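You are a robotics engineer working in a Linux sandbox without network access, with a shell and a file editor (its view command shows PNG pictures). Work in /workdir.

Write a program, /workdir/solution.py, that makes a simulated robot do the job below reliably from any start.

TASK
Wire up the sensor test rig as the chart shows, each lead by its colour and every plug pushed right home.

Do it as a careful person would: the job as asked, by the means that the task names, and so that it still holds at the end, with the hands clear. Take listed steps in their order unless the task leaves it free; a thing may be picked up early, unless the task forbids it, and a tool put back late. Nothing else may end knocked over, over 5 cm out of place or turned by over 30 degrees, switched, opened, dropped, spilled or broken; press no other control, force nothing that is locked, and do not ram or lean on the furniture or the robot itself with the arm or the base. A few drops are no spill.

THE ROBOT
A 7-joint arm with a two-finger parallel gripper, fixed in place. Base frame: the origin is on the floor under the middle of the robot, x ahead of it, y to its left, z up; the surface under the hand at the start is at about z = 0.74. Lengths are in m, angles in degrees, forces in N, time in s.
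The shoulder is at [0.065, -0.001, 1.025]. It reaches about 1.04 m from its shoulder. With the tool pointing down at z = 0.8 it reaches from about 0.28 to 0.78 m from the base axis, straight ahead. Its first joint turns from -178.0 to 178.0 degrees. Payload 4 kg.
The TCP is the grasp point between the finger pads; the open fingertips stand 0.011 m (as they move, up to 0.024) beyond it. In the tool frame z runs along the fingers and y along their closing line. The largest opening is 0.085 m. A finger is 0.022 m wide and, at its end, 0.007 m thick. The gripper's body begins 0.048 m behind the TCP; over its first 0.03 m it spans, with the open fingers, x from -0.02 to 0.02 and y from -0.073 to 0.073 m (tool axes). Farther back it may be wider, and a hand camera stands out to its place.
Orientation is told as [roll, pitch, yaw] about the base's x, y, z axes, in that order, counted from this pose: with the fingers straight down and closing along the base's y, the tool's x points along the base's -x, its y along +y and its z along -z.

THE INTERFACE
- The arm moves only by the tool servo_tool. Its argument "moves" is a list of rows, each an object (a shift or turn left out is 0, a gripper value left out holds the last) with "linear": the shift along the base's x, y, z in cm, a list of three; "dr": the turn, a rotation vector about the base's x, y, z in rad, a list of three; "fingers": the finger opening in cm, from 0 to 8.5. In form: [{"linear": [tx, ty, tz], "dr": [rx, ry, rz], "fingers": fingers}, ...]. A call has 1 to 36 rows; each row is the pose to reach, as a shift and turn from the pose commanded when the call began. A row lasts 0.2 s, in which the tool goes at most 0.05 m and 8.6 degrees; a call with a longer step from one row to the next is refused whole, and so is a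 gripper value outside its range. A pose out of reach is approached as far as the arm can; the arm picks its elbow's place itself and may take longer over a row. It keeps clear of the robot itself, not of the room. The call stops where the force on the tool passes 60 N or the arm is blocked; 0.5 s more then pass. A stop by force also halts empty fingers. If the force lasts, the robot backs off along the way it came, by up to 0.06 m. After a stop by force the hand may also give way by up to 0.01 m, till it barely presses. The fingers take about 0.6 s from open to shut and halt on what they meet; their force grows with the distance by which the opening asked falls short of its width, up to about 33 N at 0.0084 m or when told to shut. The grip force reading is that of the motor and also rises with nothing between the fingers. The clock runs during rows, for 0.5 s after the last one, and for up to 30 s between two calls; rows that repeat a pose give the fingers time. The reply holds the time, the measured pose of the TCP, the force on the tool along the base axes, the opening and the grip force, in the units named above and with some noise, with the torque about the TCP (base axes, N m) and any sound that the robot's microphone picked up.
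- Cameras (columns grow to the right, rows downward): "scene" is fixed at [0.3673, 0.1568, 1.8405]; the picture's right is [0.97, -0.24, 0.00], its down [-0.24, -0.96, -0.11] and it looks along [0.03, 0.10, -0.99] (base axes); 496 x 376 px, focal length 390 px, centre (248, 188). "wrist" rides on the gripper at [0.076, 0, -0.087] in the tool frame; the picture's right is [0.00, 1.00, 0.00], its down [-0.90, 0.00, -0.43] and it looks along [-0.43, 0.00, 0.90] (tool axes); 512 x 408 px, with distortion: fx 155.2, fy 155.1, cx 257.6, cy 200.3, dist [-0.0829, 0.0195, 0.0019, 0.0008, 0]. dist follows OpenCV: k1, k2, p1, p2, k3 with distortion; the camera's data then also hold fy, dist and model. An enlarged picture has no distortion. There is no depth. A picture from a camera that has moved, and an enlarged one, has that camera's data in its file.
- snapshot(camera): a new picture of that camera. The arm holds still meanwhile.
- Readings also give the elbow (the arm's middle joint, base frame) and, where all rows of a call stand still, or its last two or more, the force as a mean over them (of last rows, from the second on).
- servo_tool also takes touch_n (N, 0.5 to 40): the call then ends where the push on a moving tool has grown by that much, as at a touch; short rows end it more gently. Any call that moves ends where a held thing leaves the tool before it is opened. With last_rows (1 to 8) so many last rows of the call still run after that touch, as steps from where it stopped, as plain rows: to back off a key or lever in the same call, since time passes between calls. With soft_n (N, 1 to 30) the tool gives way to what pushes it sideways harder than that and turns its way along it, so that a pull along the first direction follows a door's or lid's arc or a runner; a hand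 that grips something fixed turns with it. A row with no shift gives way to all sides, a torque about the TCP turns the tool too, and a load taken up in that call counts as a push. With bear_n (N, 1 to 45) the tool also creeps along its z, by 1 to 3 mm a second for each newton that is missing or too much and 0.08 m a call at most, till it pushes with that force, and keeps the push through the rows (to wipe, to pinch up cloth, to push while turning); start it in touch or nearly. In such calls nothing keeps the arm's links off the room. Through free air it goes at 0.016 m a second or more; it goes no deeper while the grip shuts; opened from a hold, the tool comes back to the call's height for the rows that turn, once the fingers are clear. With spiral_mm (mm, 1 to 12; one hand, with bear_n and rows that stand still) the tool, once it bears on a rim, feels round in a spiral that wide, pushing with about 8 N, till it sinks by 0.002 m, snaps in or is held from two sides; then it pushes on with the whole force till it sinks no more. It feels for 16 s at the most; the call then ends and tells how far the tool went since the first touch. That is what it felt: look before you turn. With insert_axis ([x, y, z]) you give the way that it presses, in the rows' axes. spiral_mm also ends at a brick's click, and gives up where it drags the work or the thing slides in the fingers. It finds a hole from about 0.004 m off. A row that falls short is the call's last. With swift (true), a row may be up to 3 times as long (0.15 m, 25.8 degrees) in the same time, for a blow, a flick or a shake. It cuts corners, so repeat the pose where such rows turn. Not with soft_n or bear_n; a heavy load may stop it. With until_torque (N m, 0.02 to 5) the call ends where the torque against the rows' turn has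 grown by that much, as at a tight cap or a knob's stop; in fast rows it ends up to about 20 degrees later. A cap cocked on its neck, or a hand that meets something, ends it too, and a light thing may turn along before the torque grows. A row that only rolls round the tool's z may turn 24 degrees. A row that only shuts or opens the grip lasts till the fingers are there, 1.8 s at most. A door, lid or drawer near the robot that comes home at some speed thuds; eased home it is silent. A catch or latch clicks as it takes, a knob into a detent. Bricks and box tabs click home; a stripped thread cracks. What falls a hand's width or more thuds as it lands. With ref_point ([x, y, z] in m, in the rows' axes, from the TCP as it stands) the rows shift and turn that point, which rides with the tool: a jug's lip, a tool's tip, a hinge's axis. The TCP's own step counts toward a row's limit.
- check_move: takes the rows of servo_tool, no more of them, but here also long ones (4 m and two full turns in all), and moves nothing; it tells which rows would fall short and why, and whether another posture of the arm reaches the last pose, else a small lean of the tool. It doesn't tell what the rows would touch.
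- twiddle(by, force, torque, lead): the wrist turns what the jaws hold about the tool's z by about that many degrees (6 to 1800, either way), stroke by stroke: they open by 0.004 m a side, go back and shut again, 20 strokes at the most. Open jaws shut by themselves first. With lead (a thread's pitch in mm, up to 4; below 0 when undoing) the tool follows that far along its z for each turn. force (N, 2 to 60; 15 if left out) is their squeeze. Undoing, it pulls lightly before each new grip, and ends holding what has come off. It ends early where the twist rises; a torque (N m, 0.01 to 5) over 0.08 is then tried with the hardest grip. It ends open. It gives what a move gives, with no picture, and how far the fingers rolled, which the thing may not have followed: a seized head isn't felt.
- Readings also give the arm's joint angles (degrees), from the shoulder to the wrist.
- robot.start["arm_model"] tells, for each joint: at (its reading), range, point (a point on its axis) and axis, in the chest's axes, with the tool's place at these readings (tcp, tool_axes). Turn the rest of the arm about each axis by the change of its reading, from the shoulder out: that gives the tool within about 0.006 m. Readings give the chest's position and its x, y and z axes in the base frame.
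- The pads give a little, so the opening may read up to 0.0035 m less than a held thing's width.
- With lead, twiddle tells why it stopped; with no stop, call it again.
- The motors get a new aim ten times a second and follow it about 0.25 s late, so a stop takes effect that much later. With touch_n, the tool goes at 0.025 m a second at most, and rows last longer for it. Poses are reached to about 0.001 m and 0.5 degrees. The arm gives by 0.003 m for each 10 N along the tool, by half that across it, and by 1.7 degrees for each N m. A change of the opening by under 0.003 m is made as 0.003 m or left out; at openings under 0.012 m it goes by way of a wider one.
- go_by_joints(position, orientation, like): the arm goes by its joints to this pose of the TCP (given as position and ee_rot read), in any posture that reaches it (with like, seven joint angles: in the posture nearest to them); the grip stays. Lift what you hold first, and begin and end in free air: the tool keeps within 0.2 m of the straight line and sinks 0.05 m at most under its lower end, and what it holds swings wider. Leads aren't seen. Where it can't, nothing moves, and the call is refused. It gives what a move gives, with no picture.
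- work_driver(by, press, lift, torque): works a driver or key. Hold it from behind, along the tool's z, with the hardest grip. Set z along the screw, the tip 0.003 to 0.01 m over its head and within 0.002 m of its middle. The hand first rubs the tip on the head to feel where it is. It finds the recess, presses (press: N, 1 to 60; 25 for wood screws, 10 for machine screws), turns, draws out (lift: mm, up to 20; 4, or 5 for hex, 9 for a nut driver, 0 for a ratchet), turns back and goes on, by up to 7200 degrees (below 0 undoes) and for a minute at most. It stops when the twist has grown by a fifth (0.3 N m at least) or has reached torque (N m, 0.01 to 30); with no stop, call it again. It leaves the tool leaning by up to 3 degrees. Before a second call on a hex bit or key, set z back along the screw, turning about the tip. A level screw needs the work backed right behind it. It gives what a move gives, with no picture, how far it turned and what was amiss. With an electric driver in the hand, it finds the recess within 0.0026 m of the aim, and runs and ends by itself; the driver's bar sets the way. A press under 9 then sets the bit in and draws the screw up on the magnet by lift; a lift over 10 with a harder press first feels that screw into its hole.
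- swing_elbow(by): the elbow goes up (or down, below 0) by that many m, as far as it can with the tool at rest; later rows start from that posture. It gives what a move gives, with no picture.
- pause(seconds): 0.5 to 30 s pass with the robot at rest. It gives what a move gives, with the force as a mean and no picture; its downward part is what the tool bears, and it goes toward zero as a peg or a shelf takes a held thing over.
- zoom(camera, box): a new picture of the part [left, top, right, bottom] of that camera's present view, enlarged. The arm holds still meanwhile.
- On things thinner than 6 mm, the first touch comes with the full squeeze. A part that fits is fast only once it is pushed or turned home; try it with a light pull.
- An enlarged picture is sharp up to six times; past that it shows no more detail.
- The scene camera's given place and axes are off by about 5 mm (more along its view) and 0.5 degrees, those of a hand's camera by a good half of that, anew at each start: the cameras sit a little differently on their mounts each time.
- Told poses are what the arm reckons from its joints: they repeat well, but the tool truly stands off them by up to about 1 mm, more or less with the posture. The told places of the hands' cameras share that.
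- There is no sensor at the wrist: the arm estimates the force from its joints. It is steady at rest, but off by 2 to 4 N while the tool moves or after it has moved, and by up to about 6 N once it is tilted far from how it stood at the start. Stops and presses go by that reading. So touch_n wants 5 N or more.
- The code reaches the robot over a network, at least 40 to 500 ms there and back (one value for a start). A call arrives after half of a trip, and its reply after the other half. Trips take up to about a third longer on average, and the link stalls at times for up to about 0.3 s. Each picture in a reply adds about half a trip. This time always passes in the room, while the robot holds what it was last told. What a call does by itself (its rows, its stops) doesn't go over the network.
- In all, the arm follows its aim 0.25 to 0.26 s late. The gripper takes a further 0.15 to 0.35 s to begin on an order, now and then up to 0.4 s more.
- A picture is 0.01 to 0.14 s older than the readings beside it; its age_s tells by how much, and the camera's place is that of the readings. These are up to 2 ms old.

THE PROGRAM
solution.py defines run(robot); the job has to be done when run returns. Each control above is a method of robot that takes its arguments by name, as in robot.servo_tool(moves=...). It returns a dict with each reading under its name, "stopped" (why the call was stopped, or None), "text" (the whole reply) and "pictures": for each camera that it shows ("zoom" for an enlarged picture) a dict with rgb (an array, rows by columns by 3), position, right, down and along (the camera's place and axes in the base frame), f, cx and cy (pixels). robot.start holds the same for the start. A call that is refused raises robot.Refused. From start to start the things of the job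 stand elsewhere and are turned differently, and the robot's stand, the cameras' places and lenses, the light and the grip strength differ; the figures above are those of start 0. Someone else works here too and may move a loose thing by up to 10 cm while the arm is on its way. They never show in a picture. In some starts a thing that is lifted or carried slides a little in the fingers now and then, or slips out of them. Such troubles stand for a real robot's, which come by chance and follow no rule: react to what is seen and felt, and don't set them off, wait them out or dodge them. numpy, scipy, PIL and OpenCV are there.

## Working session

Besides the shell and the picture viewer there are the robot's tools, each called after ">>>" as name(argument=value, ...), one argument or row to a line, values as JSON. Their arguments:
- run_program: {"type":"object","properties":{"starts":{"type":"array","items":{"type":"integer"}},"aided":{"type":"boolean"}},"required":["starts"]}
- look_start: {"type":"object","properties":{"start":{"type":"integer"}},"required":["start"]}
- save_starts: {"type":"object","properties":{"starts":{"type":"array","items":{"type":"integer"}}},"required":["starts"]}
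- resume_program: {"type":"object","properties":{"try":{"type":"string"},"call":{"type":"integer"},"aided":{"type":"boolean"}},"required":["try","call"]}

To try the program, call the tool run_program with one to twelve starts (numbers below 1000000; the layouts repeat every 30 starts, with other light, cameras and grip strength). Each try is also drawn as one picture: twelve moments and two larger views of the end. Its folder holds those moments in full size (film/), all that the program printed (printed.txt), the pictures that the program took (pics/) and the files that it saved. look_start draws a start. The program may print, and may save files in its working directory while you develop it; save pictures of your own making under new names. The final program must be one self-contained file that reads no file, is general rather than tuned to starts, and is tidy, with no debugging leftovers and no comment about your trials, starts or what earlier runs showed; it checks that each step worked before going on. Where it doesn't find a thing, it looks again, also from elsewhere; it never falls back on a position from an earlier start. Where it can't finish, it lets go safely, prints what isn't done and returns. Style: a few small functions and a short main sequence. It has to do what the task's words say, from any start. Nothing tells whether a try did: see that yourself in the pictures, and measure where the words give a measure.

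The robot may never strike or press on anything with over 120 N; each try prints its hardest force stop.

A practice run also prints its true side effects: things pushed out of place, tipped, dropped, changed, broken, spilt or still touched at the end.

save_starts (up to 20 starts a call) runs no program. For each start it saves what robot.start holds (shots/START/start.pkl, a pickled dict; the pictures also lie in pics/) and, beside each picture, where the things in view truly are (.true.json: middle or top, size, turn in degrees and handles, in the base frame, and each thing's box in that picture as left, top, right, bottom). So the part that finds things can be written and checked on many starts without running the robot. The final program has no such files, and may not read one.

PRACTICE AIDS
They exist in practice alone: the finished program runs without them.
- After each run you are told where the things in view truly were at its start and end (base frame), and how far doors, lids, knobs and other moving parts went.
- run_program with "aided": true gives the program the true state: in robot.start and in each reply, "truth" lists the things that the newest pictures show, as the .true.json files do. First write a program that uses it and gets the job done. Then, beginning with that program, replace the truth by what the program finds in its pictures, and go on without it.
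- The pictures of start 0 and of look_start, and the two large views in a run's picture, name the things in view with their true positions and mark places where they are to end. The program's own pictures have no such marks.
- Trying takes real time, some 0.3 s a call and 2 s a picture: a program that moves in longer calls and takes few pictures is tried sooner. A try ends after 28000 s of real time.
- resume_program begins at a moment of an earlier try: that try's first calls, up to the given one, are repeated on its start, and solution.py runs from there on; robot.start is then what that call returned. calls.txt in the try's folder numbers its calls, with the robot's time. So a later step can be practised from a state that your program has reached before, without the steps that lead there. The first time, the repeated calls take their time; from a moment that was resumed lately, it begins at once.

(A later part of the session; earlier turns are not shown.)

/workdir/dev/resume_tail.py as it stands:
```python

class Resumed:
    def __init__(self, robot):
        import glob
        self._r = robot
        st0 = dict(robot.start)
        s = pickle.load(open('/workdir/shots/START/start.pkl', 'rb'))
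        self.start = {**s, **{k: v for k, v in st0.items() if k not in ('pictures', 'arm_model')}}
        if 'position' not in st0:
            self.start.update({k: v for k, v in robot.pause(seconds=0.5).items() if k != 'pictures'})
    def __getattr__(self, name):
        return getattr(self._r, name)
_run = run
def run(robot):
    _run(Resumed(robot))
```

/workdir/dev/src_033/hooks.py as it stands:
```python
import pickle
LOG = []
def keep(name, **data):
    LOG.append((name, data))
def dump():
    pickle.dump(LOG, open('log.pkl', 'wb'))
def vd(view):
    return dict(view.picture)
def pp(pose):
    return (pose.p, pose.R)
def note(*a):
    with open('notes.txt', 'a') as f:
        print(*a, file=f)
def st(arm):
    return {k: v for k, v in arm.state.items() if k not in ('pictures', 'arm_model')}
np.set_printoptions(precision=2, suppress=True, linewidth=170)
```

```bash
cd /workdir; ls; wc -l src/*.py; cat build.sh final.sh rbuild.sh
```

```text
__pycache__
build.sh
dev
final.sh
pics
rbuild.sh
runs
shots
solution.py
src
start0
  363 src/a_core.py
  143 src/b_rig.py
  184 src/c_see.py
  208 src/d_hand.py
  255 src/e_plan.py
   16 src/hooks.py
 1169 total
cd /workdir; cat src/[a-z]_*.py src/hooks.py > solution.py; python -m pyflakes solution.py 2>/dev/null; python -c "compile(open('solution.py').read(),'s','exec')"
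# clean build: no development hooks
cat /workdir/src/[a-z]_*.py | grep -vE '(^|[ :])(note|keep)\(' | python -c "
import sys
s=sys.stdin.read().replace('        dump()\n','').replace('except Trouble as trouble:\n            tally','except Trouble:\n            tally')
open(sys.argv[1],'w').write(s.rstrip()+'\n')" ${1:-/workdir/solution.py}
cd /workdir; cat src/[a-z]_*.py src/hooks.py $2 > solution.py; sed "s/START/$1/" dev/resume_tail.py >> solution.py
```

```bash
cd /workdir; cat src/a_core.py
```

```text
"""Wire up the sensor test rig: five leads, ten plugs, each found by eye and pushed home.

Leads are taken topmost first, and one that lies where another's loop will hang is laid aside
beforehand, so that no cord gets hooked round another.
"""
from collections import Counter, namedtuple
from contextlib import suppress
from itertools import combinations, permutations, product

import cv2
import numpy as np
from scipy.optimize import least_squares
from scipy.spatial.transform import Rotation

# Rig frame: origin on the bench under socket LAN 2, x into the fronts, y to the left, z up.
# Plug frame: origin in the middle of the shoulder between body and nose, x along the nose, z up.
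Kind = namedtuple("Kind", "length width height rounding nose hole")
USB = Kind(0.028, 0.016, 0.0085, 0.0013, 0.009, (0.0132, 0.0056))
LAN = Kind(0.0258, 0.0139, 0.012, 0.0013, 0.013, (0.0129, 0.0092))
JACK = Kind(0.027, 0.011, 0.011, 0.0027, 0.010, (0.0065, 0.0065))
KIND = {"blue": USB, "yellow": LAN, "green": LAN, "white": USB, "red": JACK}
TINTS = {"blue": (-0.5, 0.63), "yellow": (0.21, -1.28), "green": (-0.85, -0.55), "red": (1.09, -0.12)}

# The chart: each lead's two sockets, the left one first.
CHART = {"blue": ("CAMERA", "USB 1"), "yellow": ("SCANNER", "LAN 1"), "green": ("LAN 2", "RADIO"),
         "white": ("USB 2", "RECEIVER"), "red": ("DC IN", "BATTERY")}
COLOUR_AT = {name: colour for colour, names in CHART.items() for name in names}
SOCKET_Y = {"CAMERA": 0.28, "SCANNER": 0.18, "USB 1": 0.08, "LAN 1": 0.04, "LAN 2": 0.0,
            "USB 2": -0.04, "DC IN": -0.08, "RADIO": -0.16, "RECEIVER": -0.238, "BATTERY": -0.325}
SOCKET_Z = 0.042
GROUPS = (["CAMERA", "SCANNER"], ["USB 1", "LAN 1", "LAN 2", "USB 2", "DC IN"], ["RADIO", "RECEIVER", "BATTERY"])
BOARD_Y = (-0.365, 0.32)
BENCH_Z = 0.74
EDGE_X = -0.29  # just short of the bench's front edge
WALL_Y = 0.57  # just short of the wall at the bench's left end
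REST = np.array([-0.14, 0, 0.21])  # free air before the rig, where the arm changes its posture
SLOTS = np.arange(-0.44, 0.47, 0.02)  # where along the bench a lead may be laid

FINGERS_DOWN = np.diag([-1.0, 1.0, -1.0])
AHEAD, UP = np.array([1.0, 0.0, 0.0]), np.array([0.0, 0.0, 1.0])
TIP = 0.024  # the nearly shut fingertips beyond the TCP
PAD = 0.011  # half a finger's width
HOME = 0.002  # a plug seen to stand out less than this has snapped in
CORD = 0.004  # a cord's thickness
SLACK = 0.006  # how much wider than a plug the fingers open
PATIENCE = 6000  # seconds after which no new move is begun
HOVER = 0.04 * UP  # from a grip to where the hand waits above it


class Trouble(Exception):
    """A step did not work out."""


# ---------------------------------------------------------------- geometry

def turn(yaw=0.0, pitch=0.0):
    """Rotation by yaw about z, with x raised by pitch (degrees)."""
    return Rotation.from_euler("ZY", [yaw, -pitch], degrees=True).as_matrix()


def wrap(angle):
    return (angle + 180) % 360 - 180


def ramp(value, low, high):
    return np.clip((value - low) / (high - low), 0, 1)


def unit(vector):
    return vector / np.linalg.norm(vector)


def grid(xs, ys, zs):
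    """Points on a plane: one of the three is a single number."""
    return np.stack(np.meshgrid(xs, ys, zs, indexing="ij"), -1).squeeze()


class Pose:
    def __init__(self, p=(0, 0, 0), R=np.eye(3)):
        self.p, self.R = np.array(p, float), R

    def at(self, points):
        return np.asarray(points) @ self.R.T + self.p

    def local(self, points):
        return (np.asarray(points) - self.p) @ self.R

    def __mul__(self, other):
        return Pose(self.at(other.p), self.R @ other.R)

    def __add__(self, shift):
        return Pose(self.p + shift, self.R)

    def inverse(self):
        return Pose(self.local((0, 0, 0)), self.R.T)

    def toward(self, other, part):
        spin = Rotation.from_matrix(other.R @ self.R.T).as_rotvec()
        return Pose(self.p + part * (other.p - self.p), Rotation.from_rotvec(part * spin).as_matrix() @ self.R)

    @property
    def yaw(self):
        return np.degrees(np.arctan2(-self.R[0, 1], self.R[1, 1]))

    @property
    def pitch(self):
        return np.degrees(np.arcsin(self.R[2, 0]))


def hand_pose(p, yaw=0.0, pitch=0.0):
    """The tool pointing down, its camera behind it, its fingers swung forward by pitch."""
    return Pose(p, turn(yaw, pitch) @ FINGERS_DOWN)


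def socket_pose(name):
    return Pose((0, SOCKET_Y[name], SOCKET_Z))


def maximise(score, spread, rounds=9, count=700):
    """The offsets from zero that a batch score likes best, and their score (cross-entropy search)."""
    random = np.random.default_rng(0)
    spread = np.asarray(spread, float)
    tries = random.uniform(-1, 1, (4 * count, len(spread)))
    for _ in range(rounds):
        values = score(tries * spread)
        order = np.argsort(-values)[:count // 16]
        elite, top = tries[order], values[order[0]]
        noise = random.normal(size=(count, len(elite))) @ (elite - elite.mean(0)) / len(elite) ** 0.5
        parents = elite[random.integers(len(elite) // 3, size=count)]
        tries = np.vstack([elite, np.clip(parents + 0.7 * noise, -1.2, 1.2)])
    return elite[0] * spread, top


# ---------------------------------------------------------------- pictures

class View:
    """A picture with its camera's pose in a frame (axes right, down, along), and the bench's grey."""

    def __init__(self, picture, frame, mount_error=Pose(), grey=None):
        self.picture, self.rgb, self.grey = picture, np.asarray(picture["rgb"]), grey
        axes = np.column_stack([picture[name] for name in ("right", "down", "along")])
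        self.camera = frame.inverse() * Pose(picture["position"], axes) * mount_error

    def project(self, points):
        q, lens = self.camera.local(points), self.picture
        depth = np.maximum(q[..., 2], 1e-3)
        x, y = q[..., 0] / depth, q[..., 1] / depth
        if "dist" in lens:
            k1, k2, p1, p2, k3 = lens["dist"]
            r = x * x + y * y
            x, y = x * k + 2 * p1 * x * y + p2 * (r + 2 * x * x), y * k + 2 * p2 * x * y + p1 * (r + 2 * y * y)
        return np.stack([lens["cx"] + lens["f"] * x, lens["cy"] + lens.get("fy", lens["f"]) * y], -1)

    def shows(self, points):
        pixels = self.project(points)
        return ((pixels > 0) & (pixels < self.rgb.shape[1::-1])).all(-1)

    def sample(self, points, image=None, border=cv2.BORDER_REPLICATE):
        """The picture, or an image made from it, at a two-dimensional array of points."""
        pixels = np.clip(self.project(points) - 0.5, -9, 9999).astype(np.float32)
        return cv2.remap(self.rgb if image is None else image, pixels, None, cv2.INTER_LINEAR, borderMode=border)


def log_light(image, blur=0.7):
    return cv2.GaussianBlur(np.log(image.astype(np.float32) + 12), (0, 0), blur)


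def tints(rgb, grey):
    """Log red and blue against green, and log brightness, all relative to the bench's grey."""
    c = np.log((rgb.astype(np.float32) + 6) / (grey + 6))
    return c[..., 0] - c[..., 1], c[..., 2] - c[..., 1], c.mean(-1)


def bench_grey(rgb):
    pixels = rgb.reshape(-1, 3)
    pixels = pixels[pixels.min(1) > 20]
    return np.median(pixels, 0).astype(np.float32) if len(pixels) else np.full(3, 128, np.float32)


def disc(size):
    return cv2.getStructuringElement(cv2.MORPH_ELLIPSE, (int(size) | 1,) * 2)


# ---------------------------------------------------------------- the arm

class Joints:
    """The arm's kinematics, to choose a posture: the last joint's stop lies amid the work."""

    def __init__(self, start):
        model, chest = start["arm_model"], np.array(start["chest position"])
        self.zero, self.limits = np.array(model["at"]), np.array(model["range"])
        self.points, self.axes = np.array(model["point"]) + chest, np.array(model["axis"])
        self.tool = Pose(model["tcp"] + chest, np.array(model["tool_axes"]).T)

    def forward(self, angles):
        link, axes, points = Pose(), [], []
        turns = Rotation.from_rotvec(self.axes * np.radians(angles - self.zero)[:, None]).as_matrix()
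        for axis, point, R in zip(self.axes, self.points, turns):
            axes.append(link.R @ axis)
            points.append(link.at(point))
            link = link * Pose(point - R @ point, R)
        tool = link * self.tool
        return tool, np.vstack([np.cross(axes, tool.p - points).T, np.transpose(axes)])

    def bearing(self, point):
        return np.degrees(np.arctan2(*(point - self.points[0])[1::-1]))

    def solve(self, goal, swing):
        """Joint angles for a pose with joint 3 at swing, joint 7 counted from 0 to 360; or None."""
        bearing = self.bearing(goal.p)
        angles = np.array([bearing + 0.6 * swing, 45, swing, 90, 0, 45, 180 + wrap(goal.yaw - bearing)])
        free = [0, 1, 3, 4, 5, 6]
        for _ in range(25):
            tool, jacobian = self.forward(angles)
            error = np.r_[goal.p - tool.p, Rotation.from_matrix(goal.R @ tool.R.T).as_rotvec()]
            if np.abs(error).max() < 1e-3:
                inside = (angles > self.limits[:, 0] + 3) & (angles < self.limits[:, 1] - 3)
                return angles if inside[:6].all() and angles[3] > 14 else None
            J = jacobian[:, free]
            step = np.linalg.solve(J.T @ J + 1e-4 * np.eye(6), J.T @ error)
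            angles[free] += np.degrees(step / max(1, np.abs(step).max() / 0.4))
        return None

    def strain(self, goal, side):
        """The elbow swing that a pose needs with joint 7 on this side (1 or -1) of its stop."""
        for swing in range(0, 61, 15):
            angles = self.solve(goal, -side * swing)
            if angles is None and swing == 0:
                break
            if angles is not None and 8 < side * (180 - angles[6]) < 340:
                return swing
        return np.inf


class Arm:
    """The robot, with all poses and forces in one frame: the rig's, once that is known."""
    CAMERA = Pose((0.0763, -0.0001, -0.0862), np.array([[0, -0.902, -0.4316], [1, 0, 0], [0, -0.4316, 0.902]]))

    def __init__(self, robot):
        self.robot, self.state, self.joints = robot, robot.start, Joints(robot.start)
        self.frame, self.mount_error, self.grey = Pose((0, 0, BENCH_Z)), Pose(), None

    @property
    def pose(self):
        R = Rotation.from_euler("xyz", self.state["ee_rot"], degrees=True).as_matrix()
        return self.frame.inverse() * Pose(self.state["position"], R @ FINGERS_DOWN)

    @property
    def force(self):
        return self.state["contact_force"] @ self.frame.R

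    @property
    def width(self):
        return self.state["grip_width"]

    @property
    def side(self):
        return 1 if self.state["joint angles"][6] > 0 else -1

    def rows(self, rows, **options):
        self.state = self.robot.servo_tool(moves=rows, **options)
        if self.state["stopped"] and 'as much as was asked' not in self.state["stopped"]: note('  STOP', self.state["stopped"], self.pose.p, self.state['time_s'])
        return self.state["stopped"]

    def move(self, *goals, fingers=None, step=0.04, **options):
        """Go straight from pose to pose. Returns why the arm stopped, if it did."""
        path = [self.pose]
        for goal in goals:
            here = path[-1]
            angle = Rotation.from_matrix(goal.R @ here.R.T).magnitude()
            count = int(max(np.linalg.norm(goal.p - here.p) / step, angle / 0.13)) + 1
            path += [here.toward(goal, (k + 1) / count) for k in range(count)]
        for first in range(1, len(path), 36):
            start = path[first - 1]
            rows = [{"linear": list(100 * self.frame.R @ (pose.p - start.p)),
                     "dr": list(self.frame.R @ Rotation.from_matrix(pose.R @ start.R.T).as_rotvec())}
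                    for pose in path[first:first + 36]]
            if fingers is not None:
                rows[0]["fingers"] = 100 * fingers
            if self.rows(rows, **options):
                break
        return self.state["stopped"]

    def grip(self, width):
        self.rows([{"fingers": 100 * min(width, 0.085)}] * 2)

    def best_side(self, *poses):
        """The side of joint 7's stop from which all poses are reached best, and the strain there."""
        strains = {1: 0, -1: 0}
        for side in strains:
            for pose in poses:
                if strains[side] < np.inf:
                    strains[side] = max(strains[side], self.joints.strain(self.frame * pose, side))
        side = min(strains, key=lambda s: strains[s] - (20 if s == self.side else 0))
        return side, strains[side]

    def reaches(self, *poses):
        return self.best_side(*poses)[1] <= 45

    def go(self, place, side):
        """Go by the joints to a place in free air, into an easy posture on this side of joint 7's stop."""
        place = self.frame.at(place)
        yaw = self.joints.bearing(place) - 25 * side
        like = self.joints.solve(hand_pose(place, yaw), 0)
        self.state = self.robot.go_by_joints(position=list(place), orientation=[0, 0, yaw], like=list(wrap(like)))

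    def look(self, points=None):
        """A picture from the hand: the whole view, or enlarged so that it just holds the points."""
        if points is None:
            picture = self.robot.snapshot(camera="wrist")["pictures"]["wrist"]
        else:
            whole = View(self.robot.start["pictures"]["wrist"], self.frame)
            whole.camera = self.pose * self.CAMERA * self.mount_error
            size = np.array(whole.rgb.shape[1::-1])
            pixels = np.clip(whole.project(np.reshape(points, (-1, 3))), 0, size)
            half = size / 2 * np.clip(np.max(np.ptp(pixels, axis=0) / size), 1 / 6, 0.9)
            middle = np.clip((pixels.min(0) + pixels.max(0)) / 2, half, size - half)
            box = np.r_[middle - half, middle + half].tolist()
            picture = self.robot.zoom(camera="wrist", box=box)["pictures"]["zoom"]
        return View(picture, self.frame, self.mount_error, self.grey)

    def hand_in(self, view):
        """The tool's pose as it was for a picture."""
        return view.camera * (self.CAMERA * self.mount_error).inverse()


def within_reach(arm, pose):
    """A pose in free air, shifted toward the middle of the bench if the arm doesn't reach it."""
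    inward = unit((REST - pose.p) * (1, 1, 0) + 1e-6)
    nearer = (pose + shift * inward for shift in np.arange(0, 0.25, 0.02))
    return next((other for other in nearer if arm.reaches(other)), pose)


def travel(arm, goal, then=(), fingers=None):
    """Bring the empty hand to a pose from above, in a posture that also serves the poses after it."""
    side, strain = arm.best_side(goal, *then)
    if np.isinf(strain):
        raise Trouble("out of the arm's reach")

    def raised(pose):
        return within_reach(arm, pose + UP * max(0, 0.15 - pose.p[2]))

    if arm.pose.p[2] < 0.14:
        arm.move(raised(arm.pose))
    if side != arm.side or abs(arm.state["joint angles"][2]) > 40:
        arm.move(Pose(REST, arm.pose.R))
        arm.go(REST, side)
    if abs(wrap(goal.yaw - arm.pose.yaw)) > 110:  # turn the way round that keeps off joint 7's stop
        halfway = (arm.pose.p + raised(goal).p) / 2
        arm.move(hand_pose(halfway, arm.joints.bearing(arm.frame.at(halfway)) - arm.frame.yaw - 90 * side))
    arm.move(raised(goal), goal, fingers=fingers)
    if np.linalg.norm(arm.pose.p - goal.p) > 0.01:
        note('  short', arm.state['stopped'], arm.pose.p - goal.p, arm.state['joint angles'])
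        raise Trouble("the arm fell short of its goal")


def look_from(arm, pose, points=None):
    """A picture from a pose high above the bench, or from as near it as the arm comes."""
    travel(arm, within_reach(arm, pose), fingers=0.085)
    return arm.look(points)
```

```bash
cd /workdir; cat src/d_hand.py
```

```text
# ---------------------------------------------------------------- handling plugs

def grip_on(kind, pitch, high=False):
    """The tool's pose in a plug's frame. A high grip keeps the fingertips above cords beside the plug."""
    tips = (0.0048 if high else 0.0008) + PAD * abs(np.sin(np.radians(pitch)))
    return hand_pose((-0.014, 0, tips - kind.height / 2), pitch=pitch) * Pose((0, 0, -TIP))


def hand_is_clear(hand, seated):
    """Whether the nearly shut hand keeps off the wall, the rig and the plugs in it."""
    slices = ((PAD, 0.02, TIP), (PAD, 0.022, 0), (0.015, 0.042, -0.018), (0.02, 0.07, -0.048), (0.04, 0.045, -0.08))
    points = [grid([-x, x], np.linspace(-y, y, 9), z).reshape(-1, 3) for x, y, z in slices]
    x, y, z = hand.at(np.vstack(points + [grid(0.11, [-0.03, 0, 0.03], -0.07)])).T
    clear = z > np.select([x > 0.04, x > 0.002, x > -0.004, x > -0.01], [0.13, 0.105, 0.072, 0.015], -1)
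    for name in seated:
        clear &= (z > 0.052) | (x < -0.042) | (abs(y - SOCKET_Y[name]) > 0.012)
    return clear.all() and y.max() < WALL_Y


def come_down(arm, goal):
    """Lower the hand to a pose, feeling its way at the end. Returns how far above it the hand stopped."""
    if not arm.move(goal + 0.025 * UP, goal + 0.01 * UP, step=0.005, touch_n=8):
        arm.move(goal, step=0.002, touch_n=8)
    note('  down', arm.state['stopped'], 1000 * (arm.pose.p - goal.p), arm.force)
    return arm.pose.p[2] - goal.p[2]


def let_go(arm):
    arm.grip(max(arm.width, 0.012) + 0.008)
    arm.move(arm.pose + (-0.005, 0, 0.035), step=0.02)


def pick_up(arm, plug, grip, goal):
    """Look closely at a plug and grip it. Returns its pose in the tool's frame."""
    kind = KIND[plug.colour]
    way = [plug.pose.toward(goal, part) * grip for part in (0, 0.5, 1)]
    travel(arm, way[0] + HOVER, then=way, fingers=kind.width + SLACK)
    view = arm.look(plug.pose.at(grid([-0.05, 0.02], [-0.03, 0.03], 0)))
    plug = fit_plug(view, plug.colour, plug.pose, (0.007, 0.006, 0, 14, 0))
    keep('hover', pic=vd(view), pose=pp(plug.pose), fit=plug.fit, colour=plug.colour)
    note('  hover', round(plug.fit, 2), np.array(arm.state['joint angles']))
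    if plug.fit < 0.25:
        raise Trouble(f"the {plug.colour} plug is no longer where it was")
    if come_down(arm, plug.pose * grip) > 0.0025:
        raise Trouble(f"something is in the way of the fingers at the {plug.colour} plug")
    held = (grip + UP * (arm.pose.p[2] - (plug.pose * grip).p[2])).inverse()
    arm.grip(0)
    note('  grip', arm.width, arm.force)
    if abs(arm.width - kind.width) > 0.0012:
        raise Trouble(f"the fingers did not close on the {plug.colour} plug's sides")
    return held


def carry(arm, held, goal):
    """Take a held plug over the other leads to a pose, and stop if its cord catches."""
    start = arm.pose * held
    over = [Pose((min(pose.p[0], -0.075), pose.p[1], 0.06), pose.R) for pose in (start, goal)]
    arm.move(*[pose * held.inverse() for pose in (start + 0.012 * UP, *over, goal)], step=0.025, touch_n=10)
    note('  carried', arm.state['stopped'], arm.width, arm.force, 1000 * ((arm.pose * held).p - goal.p), np.array(arm.state['joint angles']))
    if arm.width < 0.005:
        raise Trouble("the plug slipped out of the fingers")
    if np.linalg.norm((arm.pose * held).p - goal.p) > 0.005:
        raise Trouble("the plug could not be carried all the way")


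def lay_down(arm, held, spot):
    carry(arm, held, spot + 0.025 * UP)
    come_down(arm, spot * held.inverse() + 0.0005 * UP)
    let_go(arm)


def push_home(arm, held):
    """Push a plug that is before or in its socket till it snaps, feeling for the hole if it meets the rim."""
    def depth():
        return (arm.pose * held).p[0]

    def snapped():
        note('  push', arm.state['stopped'], arm.state.get('heard'), round(1000 * depth(), 1), arm.force)
        return "snap" in str(arm.state.get("heard"))

    for force in (22, 30, 36):
        arm.move(arm.pose + AHEAD * (0.018 - depth()), step=0.001, touch_n=force)
        if snapped() or force > 22 and depth() > -0.001:
            return
        if depth() < -0.005:
            arm.rows([{}] * 3, bear_n=26, spiral_mm=3, insert_axis=list(arm.frame.R[:, 0]))
            if snapped():
                return
    if depth() < -0.005:
        arm.move(arm.pose + -0.02 * AHEAD, step=0.004)
        raise Trouble("the plug did not go into its socket")


def plug_in(arm, held, name):
    """Bring a held plug before its socket, check the two against each other, and push it home."""
    colour, socket = COLOUR_AT[name], socket_pose(name)
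    kind = KIND[colour]
    carry(arm, held, socket + -(kind.nose + 0.012) * AHEAD)
    view = arm.look((arm.pose * held).at(grid([-0.04, 0.03], [-0.015, 0.015], 0)))
    guess = arm.hand_in(view) * held
    reach = (0, 0, 0.005, 0, 0) if colour == "white" else (0.006, 0, 0.005, 0, 15)  # white's rear end hardly shows
    plug = fit_plug(view, colour, guess, reach, held=True)
    slip = guess.inverse() * plug.pose
    hole = find_socket(view, socket, kind, 0.003)
    note('  inhand', round(plug.fit, 2), 1000 * slip.p, round(slip.pitch, 1), 'hole', None if hole is None else 1000 * socket.local(hole))
    keep('inhand', pic=vd(view), guess=pp(guess), seen=pp(plug.pose), colour=colour, socket=name, state=st(arm))
    if np.linalg.norm(slip.p) > 0.004 or abs(slip.pitch) > 8:
        raise Trouble("the plug has slid in the fingers")
    arm.move(Pose((socket.p if hole is None else hole) - (kind.nose + 0.002) * AHEAD) * held.inverse(), step=0.005)
    push_home(arm, held)
    let_go(arm)


def make_sure(arm, name):
    """Whether a socket has its plug right home. One that stands out is pushed once or twice more."""
    kind, socket = KIND[COLOUR_AT[name]], socket_pose(name)
    gap = plug_in_socket(arm, name)
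    for _ in range(2):
        if gap is None or gap < HOME:
            break
        grip = grip_on(kind, next((pitch for pitch in (15, 5) if arm.reaches(socket * grip_on(kind, pitch))), 25))
        hand = (socket + -gap * AHEAD) * grip
        travel(arm, hand + HOVER, then=[hand], fingers=kind.width + SLACK)
        come_down(arm, hand)
        arm.grip(0)
        push_home(arm, grip.inverse())
        let_go(arm)
        gap = plug_in_socket(arm, name)
    return gap is not None and gap < HOME


# ---------------------------------------------------------------- handling cords

def faces_away(plug):
    return abs(plug.pose.yaw) > 100


def pinches(place, seated, lean=0):
    """The hand's poses, either way round, for pinching what lies on the bench at this pose."""
    tips = (*place.p[:2], PAD * abs(np.sin(np.radians(lean))) - 0.0003)
    hands = [hand_pose(tips, place.yaw + flip, lean) * Pose((0, 0, -TIP)) for flip in (0, 180)]
    return [hand for hand in hands if hand_is_clear(hand, seated)]


def can_haul(arm, way, seated):
    halfway = way[len(way) // 2 - 1].toward(way[len(way) // 2], 0.5)
    return hand_is_clear(way[-1], seated) and arm.reaches(halfway, way[0] + HOVER, *way)


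def haul(arm, way, thickness=CORD, **guard):
    """Pinch a lead at the first pose and let it go at the last; if it doesn't get there, bring it back."""
    note(' haul', 1000 * way[0].p[:2], round(way[0].yaw), '->', 1000 * way[-1].p[:2], round(way[-1].yaw), 't', arm.state['time_s'])
    travel(arm, way[0] + HOVER, then=way, fingers=thickness + 0.012)
    come_down(arm, way[0])
    arm.grip(0)
    note('  cord', arm.width)
    if not 0.002 < arm.width < thickness + 0.001:
        raise Trouble("the fingers did not close on the lead")
    arm.move(*way[1:], step=0.025, **guard)
    note('  hauled', arm.state['stopped'], arm.width, arm.force, 1000 * arm.pose.p)
    if np.linalg.norm(arm.pose.p - way[-1].p) > 0.02:
        if arm.width < 0.002:
            raise Trouble("the lead slipped out of the fingers")
        arm.move(way[1], way[0] + 0.005 * UP, step=0.015, touch_n=9)
        raise Trouble("the lead could not be taken all the way")
    let_go(arm)


def swing_up(hand, toward):
    """Poses that raise the middle of a lead till it hangs free, over plugs that lie this far from it."""
    arc = [hand + toward * (1 - np.cos(angle)) + 0.19 * np.sin(angle) * UP for angle in np.radians([0, 25, 55, 90])]
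    return arc + [arc[-1] + 0.07 * UP]


def way_across(arm, bench, ends, seated, y):
    """The hand's way to lift a lead by its middle and lay it down at y with its plugs toward the rig, or None."""
    plugs = np.mean([end.place for end in ends], axis=0)
    options = [(abs(number - 32), place, end.side) for end in ends if end.plug
               for number, place in bench.free_cord(end.plug) if number > 27]
    for _, place, side in sorted(options, key=lambda option: option[0])[::2]:
        for forward, x, start in product((0.85, 0.4), (-0.265, -0.235), pinches(place, seated)):
            end = Pose((x, y, place.p[2] + 0.004), turn(90 * side)) * place.inverse() * start
            way = swing_up(start, forward * (plugs - place.p) * (1, 1, 0)) + swing_up(end, 0.19 * AHEAD)[::-1]
            if can_haul(arm, way, seated):
                return way
    return None


def tug(arm, bench, end, partner, seated, by_cord, misses):
    """Draw a plug that can't be gripped neatly out onto the open bench; one that faces away is turned outward."""
    plug, (x, y, z) = end.plug, end.place
    goals = [plug.pose + (-0.07 if x > -0.15 else 0.06, np.clip(-0.2 * y, -0.05, 0.05), 0)]
    if faces_away(plug):
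        spread = [Pose((back, y + end.side * out, z), turn(90 * end.side))
                  for out in (0.13, 0.07, 0) for back in (-0.2, -0.16)]
        goals = [goal for goal in spread if np.linalg.norm(goal.p - partner.place) < 0.33] + goals
    body = [(plug.pose * Pose(-0.014 * AHEAD), 0.02)]
    cord = [(place, CORD) for number, place in bench.free_cord(plug) if number > 3 + misses]
    for lean, (place, thickness), goal in product((0, 25, -25), cord + body if by_cord else body + cord, goals):
        for start in pinches(place, seated, lean):
            finish = goal * plug.pose.inverse() * start + 0.003 * UP
            way = [start, start + 0.025 * UP, finish + 0.025 * UP, finish]
            if can_haul(arm, way, seated):
                note(' tug', plug.colour, 1000 * plug.pose.p[:2], thickness, lean)
                return haul(arm, way, thickness, touch_n=9)
    raise Trouble(f"the {plug.colour} lead can't be reached")
```

```bash
cd /workdir; cat src/e_plan.py; cat dev/exp_push2.py
```

```text
# ---------------------------------------------------------------- what to do next

End = namedtuple("End", "side socket plug place")
Move = namedtuple("Move", "cost plug goal socket")
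Tally = namedtuple("Tally", "turns lifts misses")  # for each lead: steps, lifts, and failures in a row


def under_loop(place, colour):
    """Whether a plug at this place would come to lie under that lead's loop."""
    left, right = (SOCKET_Y[name] for name in CHART[colour])
    return place[0] > 0.41 * (left - right) - 0.255 and right - 0.028 < place[1] < left + 0.028


def middle_of(colour):
    return np.mean([SOCKET_Y[name] for name in CHART[colour]])


def laid_at(y):
    """Where the plugs come to lie if a lead is laid down at y."""
    return [np.array([-0.07, y + offset, 0]) for offset in (0.035, -0.035)]


def in_turn(loose, current):
    """The order of the leads where no tangle decides it: the current one, then the farthest from their sockets."""
    def distance(colour):
        return abs(np.mean([plug.pose.p[1] for plug in loose[colour]]) - middle_of(colour))

    return sorted(loose, key=lambda colour: (colour != current, -distance(colour)))


def tangles(places, above):
    """How badly the leads get hooked round each other in the best order, the first lead's share, and that order."""
    clash = {(first, later): (later in above[first]) + 2 * any(under_loop(place, first) for place in places[later])
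             for first, later in permutations(places, 2)}

    def harm(order):
        return sum(clash[pair] for pair in combinations(order, 2)), sum(clash[order[0], later] for later in order[1:])

    order = min(permutations(places), key=harm)
    return *harm(order), order


def choose_lead(bench, loose, slots, efforts):
    """The lead to take next, and the y at which to lay it aside, or None if it is to be plugged in."""
    places = {colour: [plug.pose.p for plug in plugs] for colour, plugs in loose.items()}
    above = {colour: bench.lying_on(plugs) & set(loose) for colour, plugs in loose.items()}
    cords = {colour: np.array(places[colour] + [pose.p for plug in plugs for pose in bench.cord(plug)])
             for colour, plugs in loose.items()}
    cost, blocked, order = tangles(places, above)
    note('above', {k: v for k, v in above.items() if v}, cost, blocked, order)
    options = [(np.inf, order[0], None)]
    for colour, y in product(efforts if blocked else (), slots):
        gaps = {other: abs(cords[other][:, 1] - y).min() for other in loose if other != colour}
        after = {other: above[other] - {colour} | ({colour} if gap < 0.065 else set()) for other, gap in gaps.items()}
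        left = tangles({**places, colour: laid_at(y)}, {**after, colour: set()})[0]
        if left < cost:
            crowd = sum(ramp(gap, 0.085, 0.03) for gap in gaps.values())
            effort = efforts[colour] + 10 * len(above[colour]) + 1.3 * crowd ** 2 + 0.3 * abs(y - middle_of(colour))
            options.append((left + effort, colour, y))
    return min(options, key=lambda option: option[0])[1:]


def ends_of(bench, plugs, seated):
    """A lead's left and right end, matched to its sockets so that its legs don't cross."""
    names = CHART[plugs[0].colour]
    ends = [(plug, plug.pose.p) for plug in plugs] + [(None, bench.cord(plugs[0])[-1].p)]
    if seated.intersection(names):
        ends = [(None, socket_pose(name).p) if name in seated else ends[0] for name in names]
    else:
        leftward = sum(plug.pose.R[:, 1] for plug in plugs) + (0, 0.5, 0)
        ends = sorted(ends[:2], key=lambda end: end[1] @ leftward, reverse=bool(leftward[1] > 0))
    return [End(side, name, *end) for side, name, end in zip((1, -1), names, ends)]


def possible_moves(bench, ends, seated, aside):
    """Moves of a lead's plugs, best first: into a socket if the cord allows it, else to a clear spot on the way."""
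    moves = []
    for end, partner in permutations(ends):
        if end.plug is None:
            continue
        colour, socket = end.plug.colour, socket_pose(end.socket)
        aim = socket.p if aside is None else np.array([0, aside, 0])
        awkward = min(1, bench.clutter(colour, end.plug.pose))

        def strain(goal):
            apart = goal - partner.place
            return 100 * max(0, 0.045 - end.side * apart[1], np.linalg.norm(apart[:2]) - 0.285)

        if aside is None and (partner.socket in seated or not strain(socket.p)):
            moves.append(Move(awkward - 10 + np.linalg.norm(socket.p - partner.place), end.plug, socket, end.socket))
        spots = grid(np.arange(-0.17, -0.04, 0.025), np.arange(-0.44, 0.47, 0.01), KIND[colour].height / 2)
        for spot in spots.reshape(-1, 3):
            if strain(spot) < 3 and np.linalg.norm(spot - end.place) > 0.015:
                gain = abs(end.place - aim)[:2].sum() - abs(spot - aim)[:2].sum()
                crowd = 3 * bench.clutter(colour, Pose(spot), 0.024)
                moves.append(Move(awkward + strain(spot) + crowd - 8 * gain, end.plug, Pose(spot), None))
    return sorted(moves, key=lambda move: move.cost)


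def choose_grip(arm, move, seated, high=False):
    """A grip with which the arm can make this move, or None."""
    for pitch in (0, 5, -5) if high else (15, 5, 25) if move.socket else (15, 5, -5, 25, -15, -25):
        grip = grip_on(KIND[move.plug.colour], pitch, high)
        way = [move.plug.pose.toward(move.goal, part) * grip for part in (0, 1, 0.5)]
        clear = hand_is_clear(way[0], seated) and (move.socket or hand_is_clear(way[1], seated))
        if clear and arm.reaches(way[0] + HOVER, *way):
            return grip
    return None


def make_move(arm, move, grip, spare):
    """Take a plug to its goal; if that goes wrong, lay it on a spare spot or back where it was."""
    note(' move', move.plug.colour, 1000 * move.plug.pose.p[:2], round(move.plug.pose.yaw), '->', move.socket or 1000 * move.goal.p[:2], 'cost', round(float(move.cost), 1), 'pitch', round(-grip.pitch), 't', arm.state['time_s'])
    held = pick_up(arm, move.plug, grip, move.goal)
    origin = arm.pose * held
    try:
        if move.socket:
            plug_in(arm, held, move.socket)
        else:
            lay_down(arm, held, move.goal)
    except Trouble:
        if arm.width > 0.005:
            at_socket = np.linalg.norm((arm.pose * held).p - move.goal.p) < 0.04
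            reachable = (spot for spot in spare if arm.joints.strain(arm.frame * spot * grip, arm.side) <= 45)
            lay_down(arm, held, next(reachable, origin) if at_socket else origin)
        raise


def move_a_plug(arm, bench, ends, seated, aside, misses):
    """Make the best move that the arm can make; after misses try a high grip, and then a tug."""
    moves = possible_moves(bench, ends, seated, aside)
    backward = [end.plug for end in ends if end.plug and faces_away(end.plug) and end.place[0] > -0.15]
    plug = (backward or [move.plug for move in moves] or [end.plug for end in ends if end.plug])[0]
    moves = [move for move in moves if move.plug is plug][:30]
    covered = bench.clutter(plug.colour, plug.pose, 0.003) > 0.15
    high = bench.clutter(plug.colour, plug.pose) > 0.15 or misses % 5 == 2
    for move in () if covered or backward or misses % 5 > 2 else moves:
        grip = None if high and move.socket else choose_grip(arm, move, seated, high)
        if grip is not None:
            spare = [other.goal for other in moves if not other.socket and hand_is_clear(other.goal * grip, seated)]
            make_move(arm, move, grip, spare)
            inspect(arm, seated, [move.socket] if move.socket else [])
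            return
    end, partner = ends if ends[0].plug is plug else ends[::-1]
    tug(arm, bench, end, partner, seated, covered != (misses % 2 == 1), misses)


def lies_badly(arm, bench, ends, seated):
    """Whether a loose lead is far from its sockets, under a plugged one, or has a plug that is hard to grip."""
    if not all(end.plug and not faces_away(end.plug) for end in ends):
        return True
    colour = ends[0].plug.colour
    return (min(abs(end.place[1] - SOCKET_Y[end.socket]) for end in ends) > 0.2
            or any(under_loop(end.place, other) for end in ends for other in bench.lying_on([end.plug]))
            or any(bench.clutter(colour, end.plug.pose, 0.003) > 0.15 for end in ends)
            or any(choose_grip(arm, Move(0, end.plug, end.plug.pose, None), seated) is None for end in ends))


def slot_before_sockets(bench, colour, slots):
    def cost(y):
        crowd = sum(bench.clutter(colour, Pose(p), margin) for p in laid_at(y) for margin in (0.018, 0.03, 0.042))
        return 10 * max(0.07, abs(y - middle_of(colour))) + 0.5 * crowd

    return min(slots, key=cost)


# ---------------------------------------------------------------- the job

def inspect(arm, seated, names):
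    """Look at these sockets, and note which have their plugs right home."""
    for name in names:
        if make_sure(arm, name):
            seated.add(name)
        else:
            seated.discard(name)


def find_loose(arm, seated):
    """A plan of the bench and the loose plugs on it; if they don't add up, look again from elsewhere."""
    for stations in ((-0.34, -0.1, 0.14, 0.38), (-0.45, -0.22, 0.02, 0.26, 0.47)):
        bench, loose, doubtful = survey(arm, stations, seated), {}, []
        for colour, names in CHART.items():
            found, wanted = bench.plugs(colour, seated), len(set(names) - seated)
            loose[colour] = found[:wanted]
            if sum(plug.fit > 0.62 for plug in found) < wanted or sum(plug.fit > 0.72 for plug in found) > wanted:
                doubtful += names
        note('loose', doubtful, ' '.join(f"{c[0]}{p.fit:.2f}({1000 * p.pose.p[0]:.0f},{1000 * p.pose.p[1]:.0f},{p.pose.yaw:.0f})" for c in loose for p in loose[c]))
        if not doubtful or len(stations) > 4:
            return bench, {colour: plugs for colour, plugs in loose.items() if plugs}
        inspect(arm, seated, doubtful)


def next_step(arm, bench, loose, seated, slots, tally):
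    """The lead to work on, its ends, the y to lay it aside at (or None), and a way to lift it across (or None)."""
    ends = {colour: ends_of(bench, plugs, seated) for colour, plugs in loose.items()}
    begun = [colour for colour in loose if seated.intersection(CHART[colour])]
    urgent = begun + [colour for colour in loose if any(map(faces_away, loose[colour]))]
    efforts = {colour: 0.3 * tally.lifts[colour] + (way_across(arm, bench, ends[colour], seated, 0.35) is None)
               for colour in loose if not begun and tally.lifts[colour] < 5 and tally.turns[colour] < 10}
    colour, aside = (urgent[0], None) if urgent else choose_lead(bench, loose, slots, efforts)
    y = aside
    if colour in efforts and aside is None:
        if tally.misses[colour] % 5 == 2 or lies_badly(arm, bench, ends[colour], seated):
            y = slot_before_sockets(bench, colour, slots)
    note('LEAD', colour, aside is not None, y and round(y, 2))
    return colour, ends[colour], aside, None if y is None else way_across(arm, bench, ends[colour], seated, y)


def wire_up(arm, seated):
    """Move leads and plugs until all are home, or until that has been tried long enough."""
    slots = [y for y in SLOTS if arm.reaches(hand_pose((-0.075, y, 0.285)))]
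    tally, current = Tally(Counter(), Counter(), Counter()), None
    while arm.state["time_s"] < PATIENCE:
        bench, loose = find_loose(arm, seated)
        loose = {colour: loose[colour] for colour in in_turn(loose, current) if tally.turns[colour] < 18}
        if not loose:
            return
        colour, ends, aside, way = next_step(arm, bench, loose, seated, slots, tally)
        current = colour if aside is None else None
        tally.turns[colour] += 1
        try:
            if way:
                tally.lifts[colour] += 1
                haul(arm, way)
            else:
                move_a_plug(arm, bench, ends, seated, aside, tally.misses[colour])
            tally.misses[colour] = 0
        except Trouble as trouble:
            note(' TROUBLE', trouble)
            tally.misses[colour] += 1
            let_go(arm)


def attempt(arm, seated):
    """Wire up what is left, then check every socket once more. Returns whether all plugs are home."""
    try:
        wire_up(arm, seated)
        inspect(arm, seated, SOCKET_Y)
        return len(seated) == len(SOCKET_Y)
    except (Trouble, arm.robot.Refused) as trouble:
        print("Interrupted:", trouble)
        return False
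    finally:
        let_go(arm)
        dump()


def run(robot):
    arm, seated = Arm(robot), set()
    if not find_rig(arm):
        print("Not done: the rig can't be found, so nothing is plugged in.")
    elif any(attempt(arm, seated) for _ in range(3)):
        print("All ten plugs are home.")
    else:
        print("Not done:", ", ".join(name for name in SOCKET_Y if name not in seated) or "the last check")

def row(arm, shift, pitch=0):
    return {"linear": list(100 * arm.frame.R @ shift), "dr": list(arm.frame.R[:, 1] * -np.radians(pitch))}
def snapped(arm): return "snap" in str(arm.state.get("heard"))
def work_in(arm, rock=3, limit=28):
    start, at_rest, sent, got = arm.pose.p, arm.force, np.zeros(3), False
    for _ in range(14):
        load = arm.force - at_rest
        if got or load[0] < -limit: break
        step = np.array([0.003, 0.0003 * load[1], 0.0005 + 0.0003 * load[2]])
        arm.rows([row(arm, step, pitch * rock) for pitch in (1, 1, -1, -1, 0)])
        sent += step; got = snapped(arm)
        note('    w', 1000 * (arm.pose.p - start), arm.force - at_rest, arm.state.get('heard') or '', arm.state['stopped'] or '')
    peak = arm.force - at_rest
    arm.rows([row(arm, (arm.pose.p - start - sent) * part) for part in (0.4, 0.8, 1)])
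    note('  WORK', got, 'peak', peak, 'adv', 1000 * (arm.pose.p - start), 'left', arm.force - at_rest, arm.state.get('heard') or '')
    return got
def back(arm, by, step):
    start, sent = arm.pose.p, np.zeros(3)
    for _ in range(24):
        if arm.pose.p[0] < start[0] - by: break
        d = np.array([-step, 0, -0.25 * step]); arm.rows([row(arm, d)]); sent += d
    f = arm.force
    arm.rows([row(arm, arm.pose.p - start - sent)])
    note('  back', f, 1000 * (arm.pose.p - start), arm.state.get('heard') or '')
def regrip(arm, name):
    kind, socket = KIND[COLOUR_AT[name]], socket_pose(name)
    grip = grip_on(kind, next((pitch for pitch in (15, 5) if arm.reaches(socket * grip_on(kind, pitch))), 25))
    hand = socket * grip
    travel(arm, hand + HOVER, then=[hand], fingers=kind.width + SLACK); come_down(arm, hand); arm.grip(0)
    note('  regrip', arm.width, arm.force)
COUNT = [0]
def plug_in(arm, held, name):
    colour, socket = COLOUR_AT[name], socket_pose(name)
    kind = KIND[colour]; COUNT[0] += 1
    carry(arm, held, socket + -(kind.nose + 0.012) * AHEAD)
    view = arm.look((arm.pose * held).at(grid([-0.04, 0.03], [-0.015, 0.015], 0)))
    hole = find_socket(view, socket, kind, 0.003); zero = socket.p if hole is None else hole
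    tilt = (5, -5)[(COUNT[0] + int(arm.robot.start["position"][0] * 1e4)) % 2]
    before = Pose(zero - 0.002 * AHEAD, turn(0, tilt)) * Pose(-kind.nose * AHEAD) * held.inverse()
    arm.move(before, step=0.005)
    depth = lambda: (arm.pose * held).p[0]
    arm.move(arm.pose + AHEAD * (0.018 - depth()), step=0.001, touch_n=22)
    note('TEST', name, colour, 'tilt', tilt, 'first', snapped(arm), round(1000 * depth(), 1), bool(arm.state['stopped']))
    if not snapped(arm): work_in(arm)
    let_go(arm); gap = plug_in_socket(arm, name)
    if gap is None: return
    regrip(arm, name); back(arm, 0.0012, 0.001); let_go(arm); plug_in_socket(arm, name)
    regrip(arm, name); work_in(arm, rock=(3, 0)[COUNT[0] % 2 == 0], limit=22); let_go(arm)
def make_sure(arm, name):
    gap = plug_in_socket(arm, name); return gap is not None
def run(robot):
    global in_turn, PATIENCE
    arm, seated = Arm(robot), set(); PATIENCE = 560
    try:
        find_rig(arm); wire_up(arm, seated)
    finally:
        dump()
```

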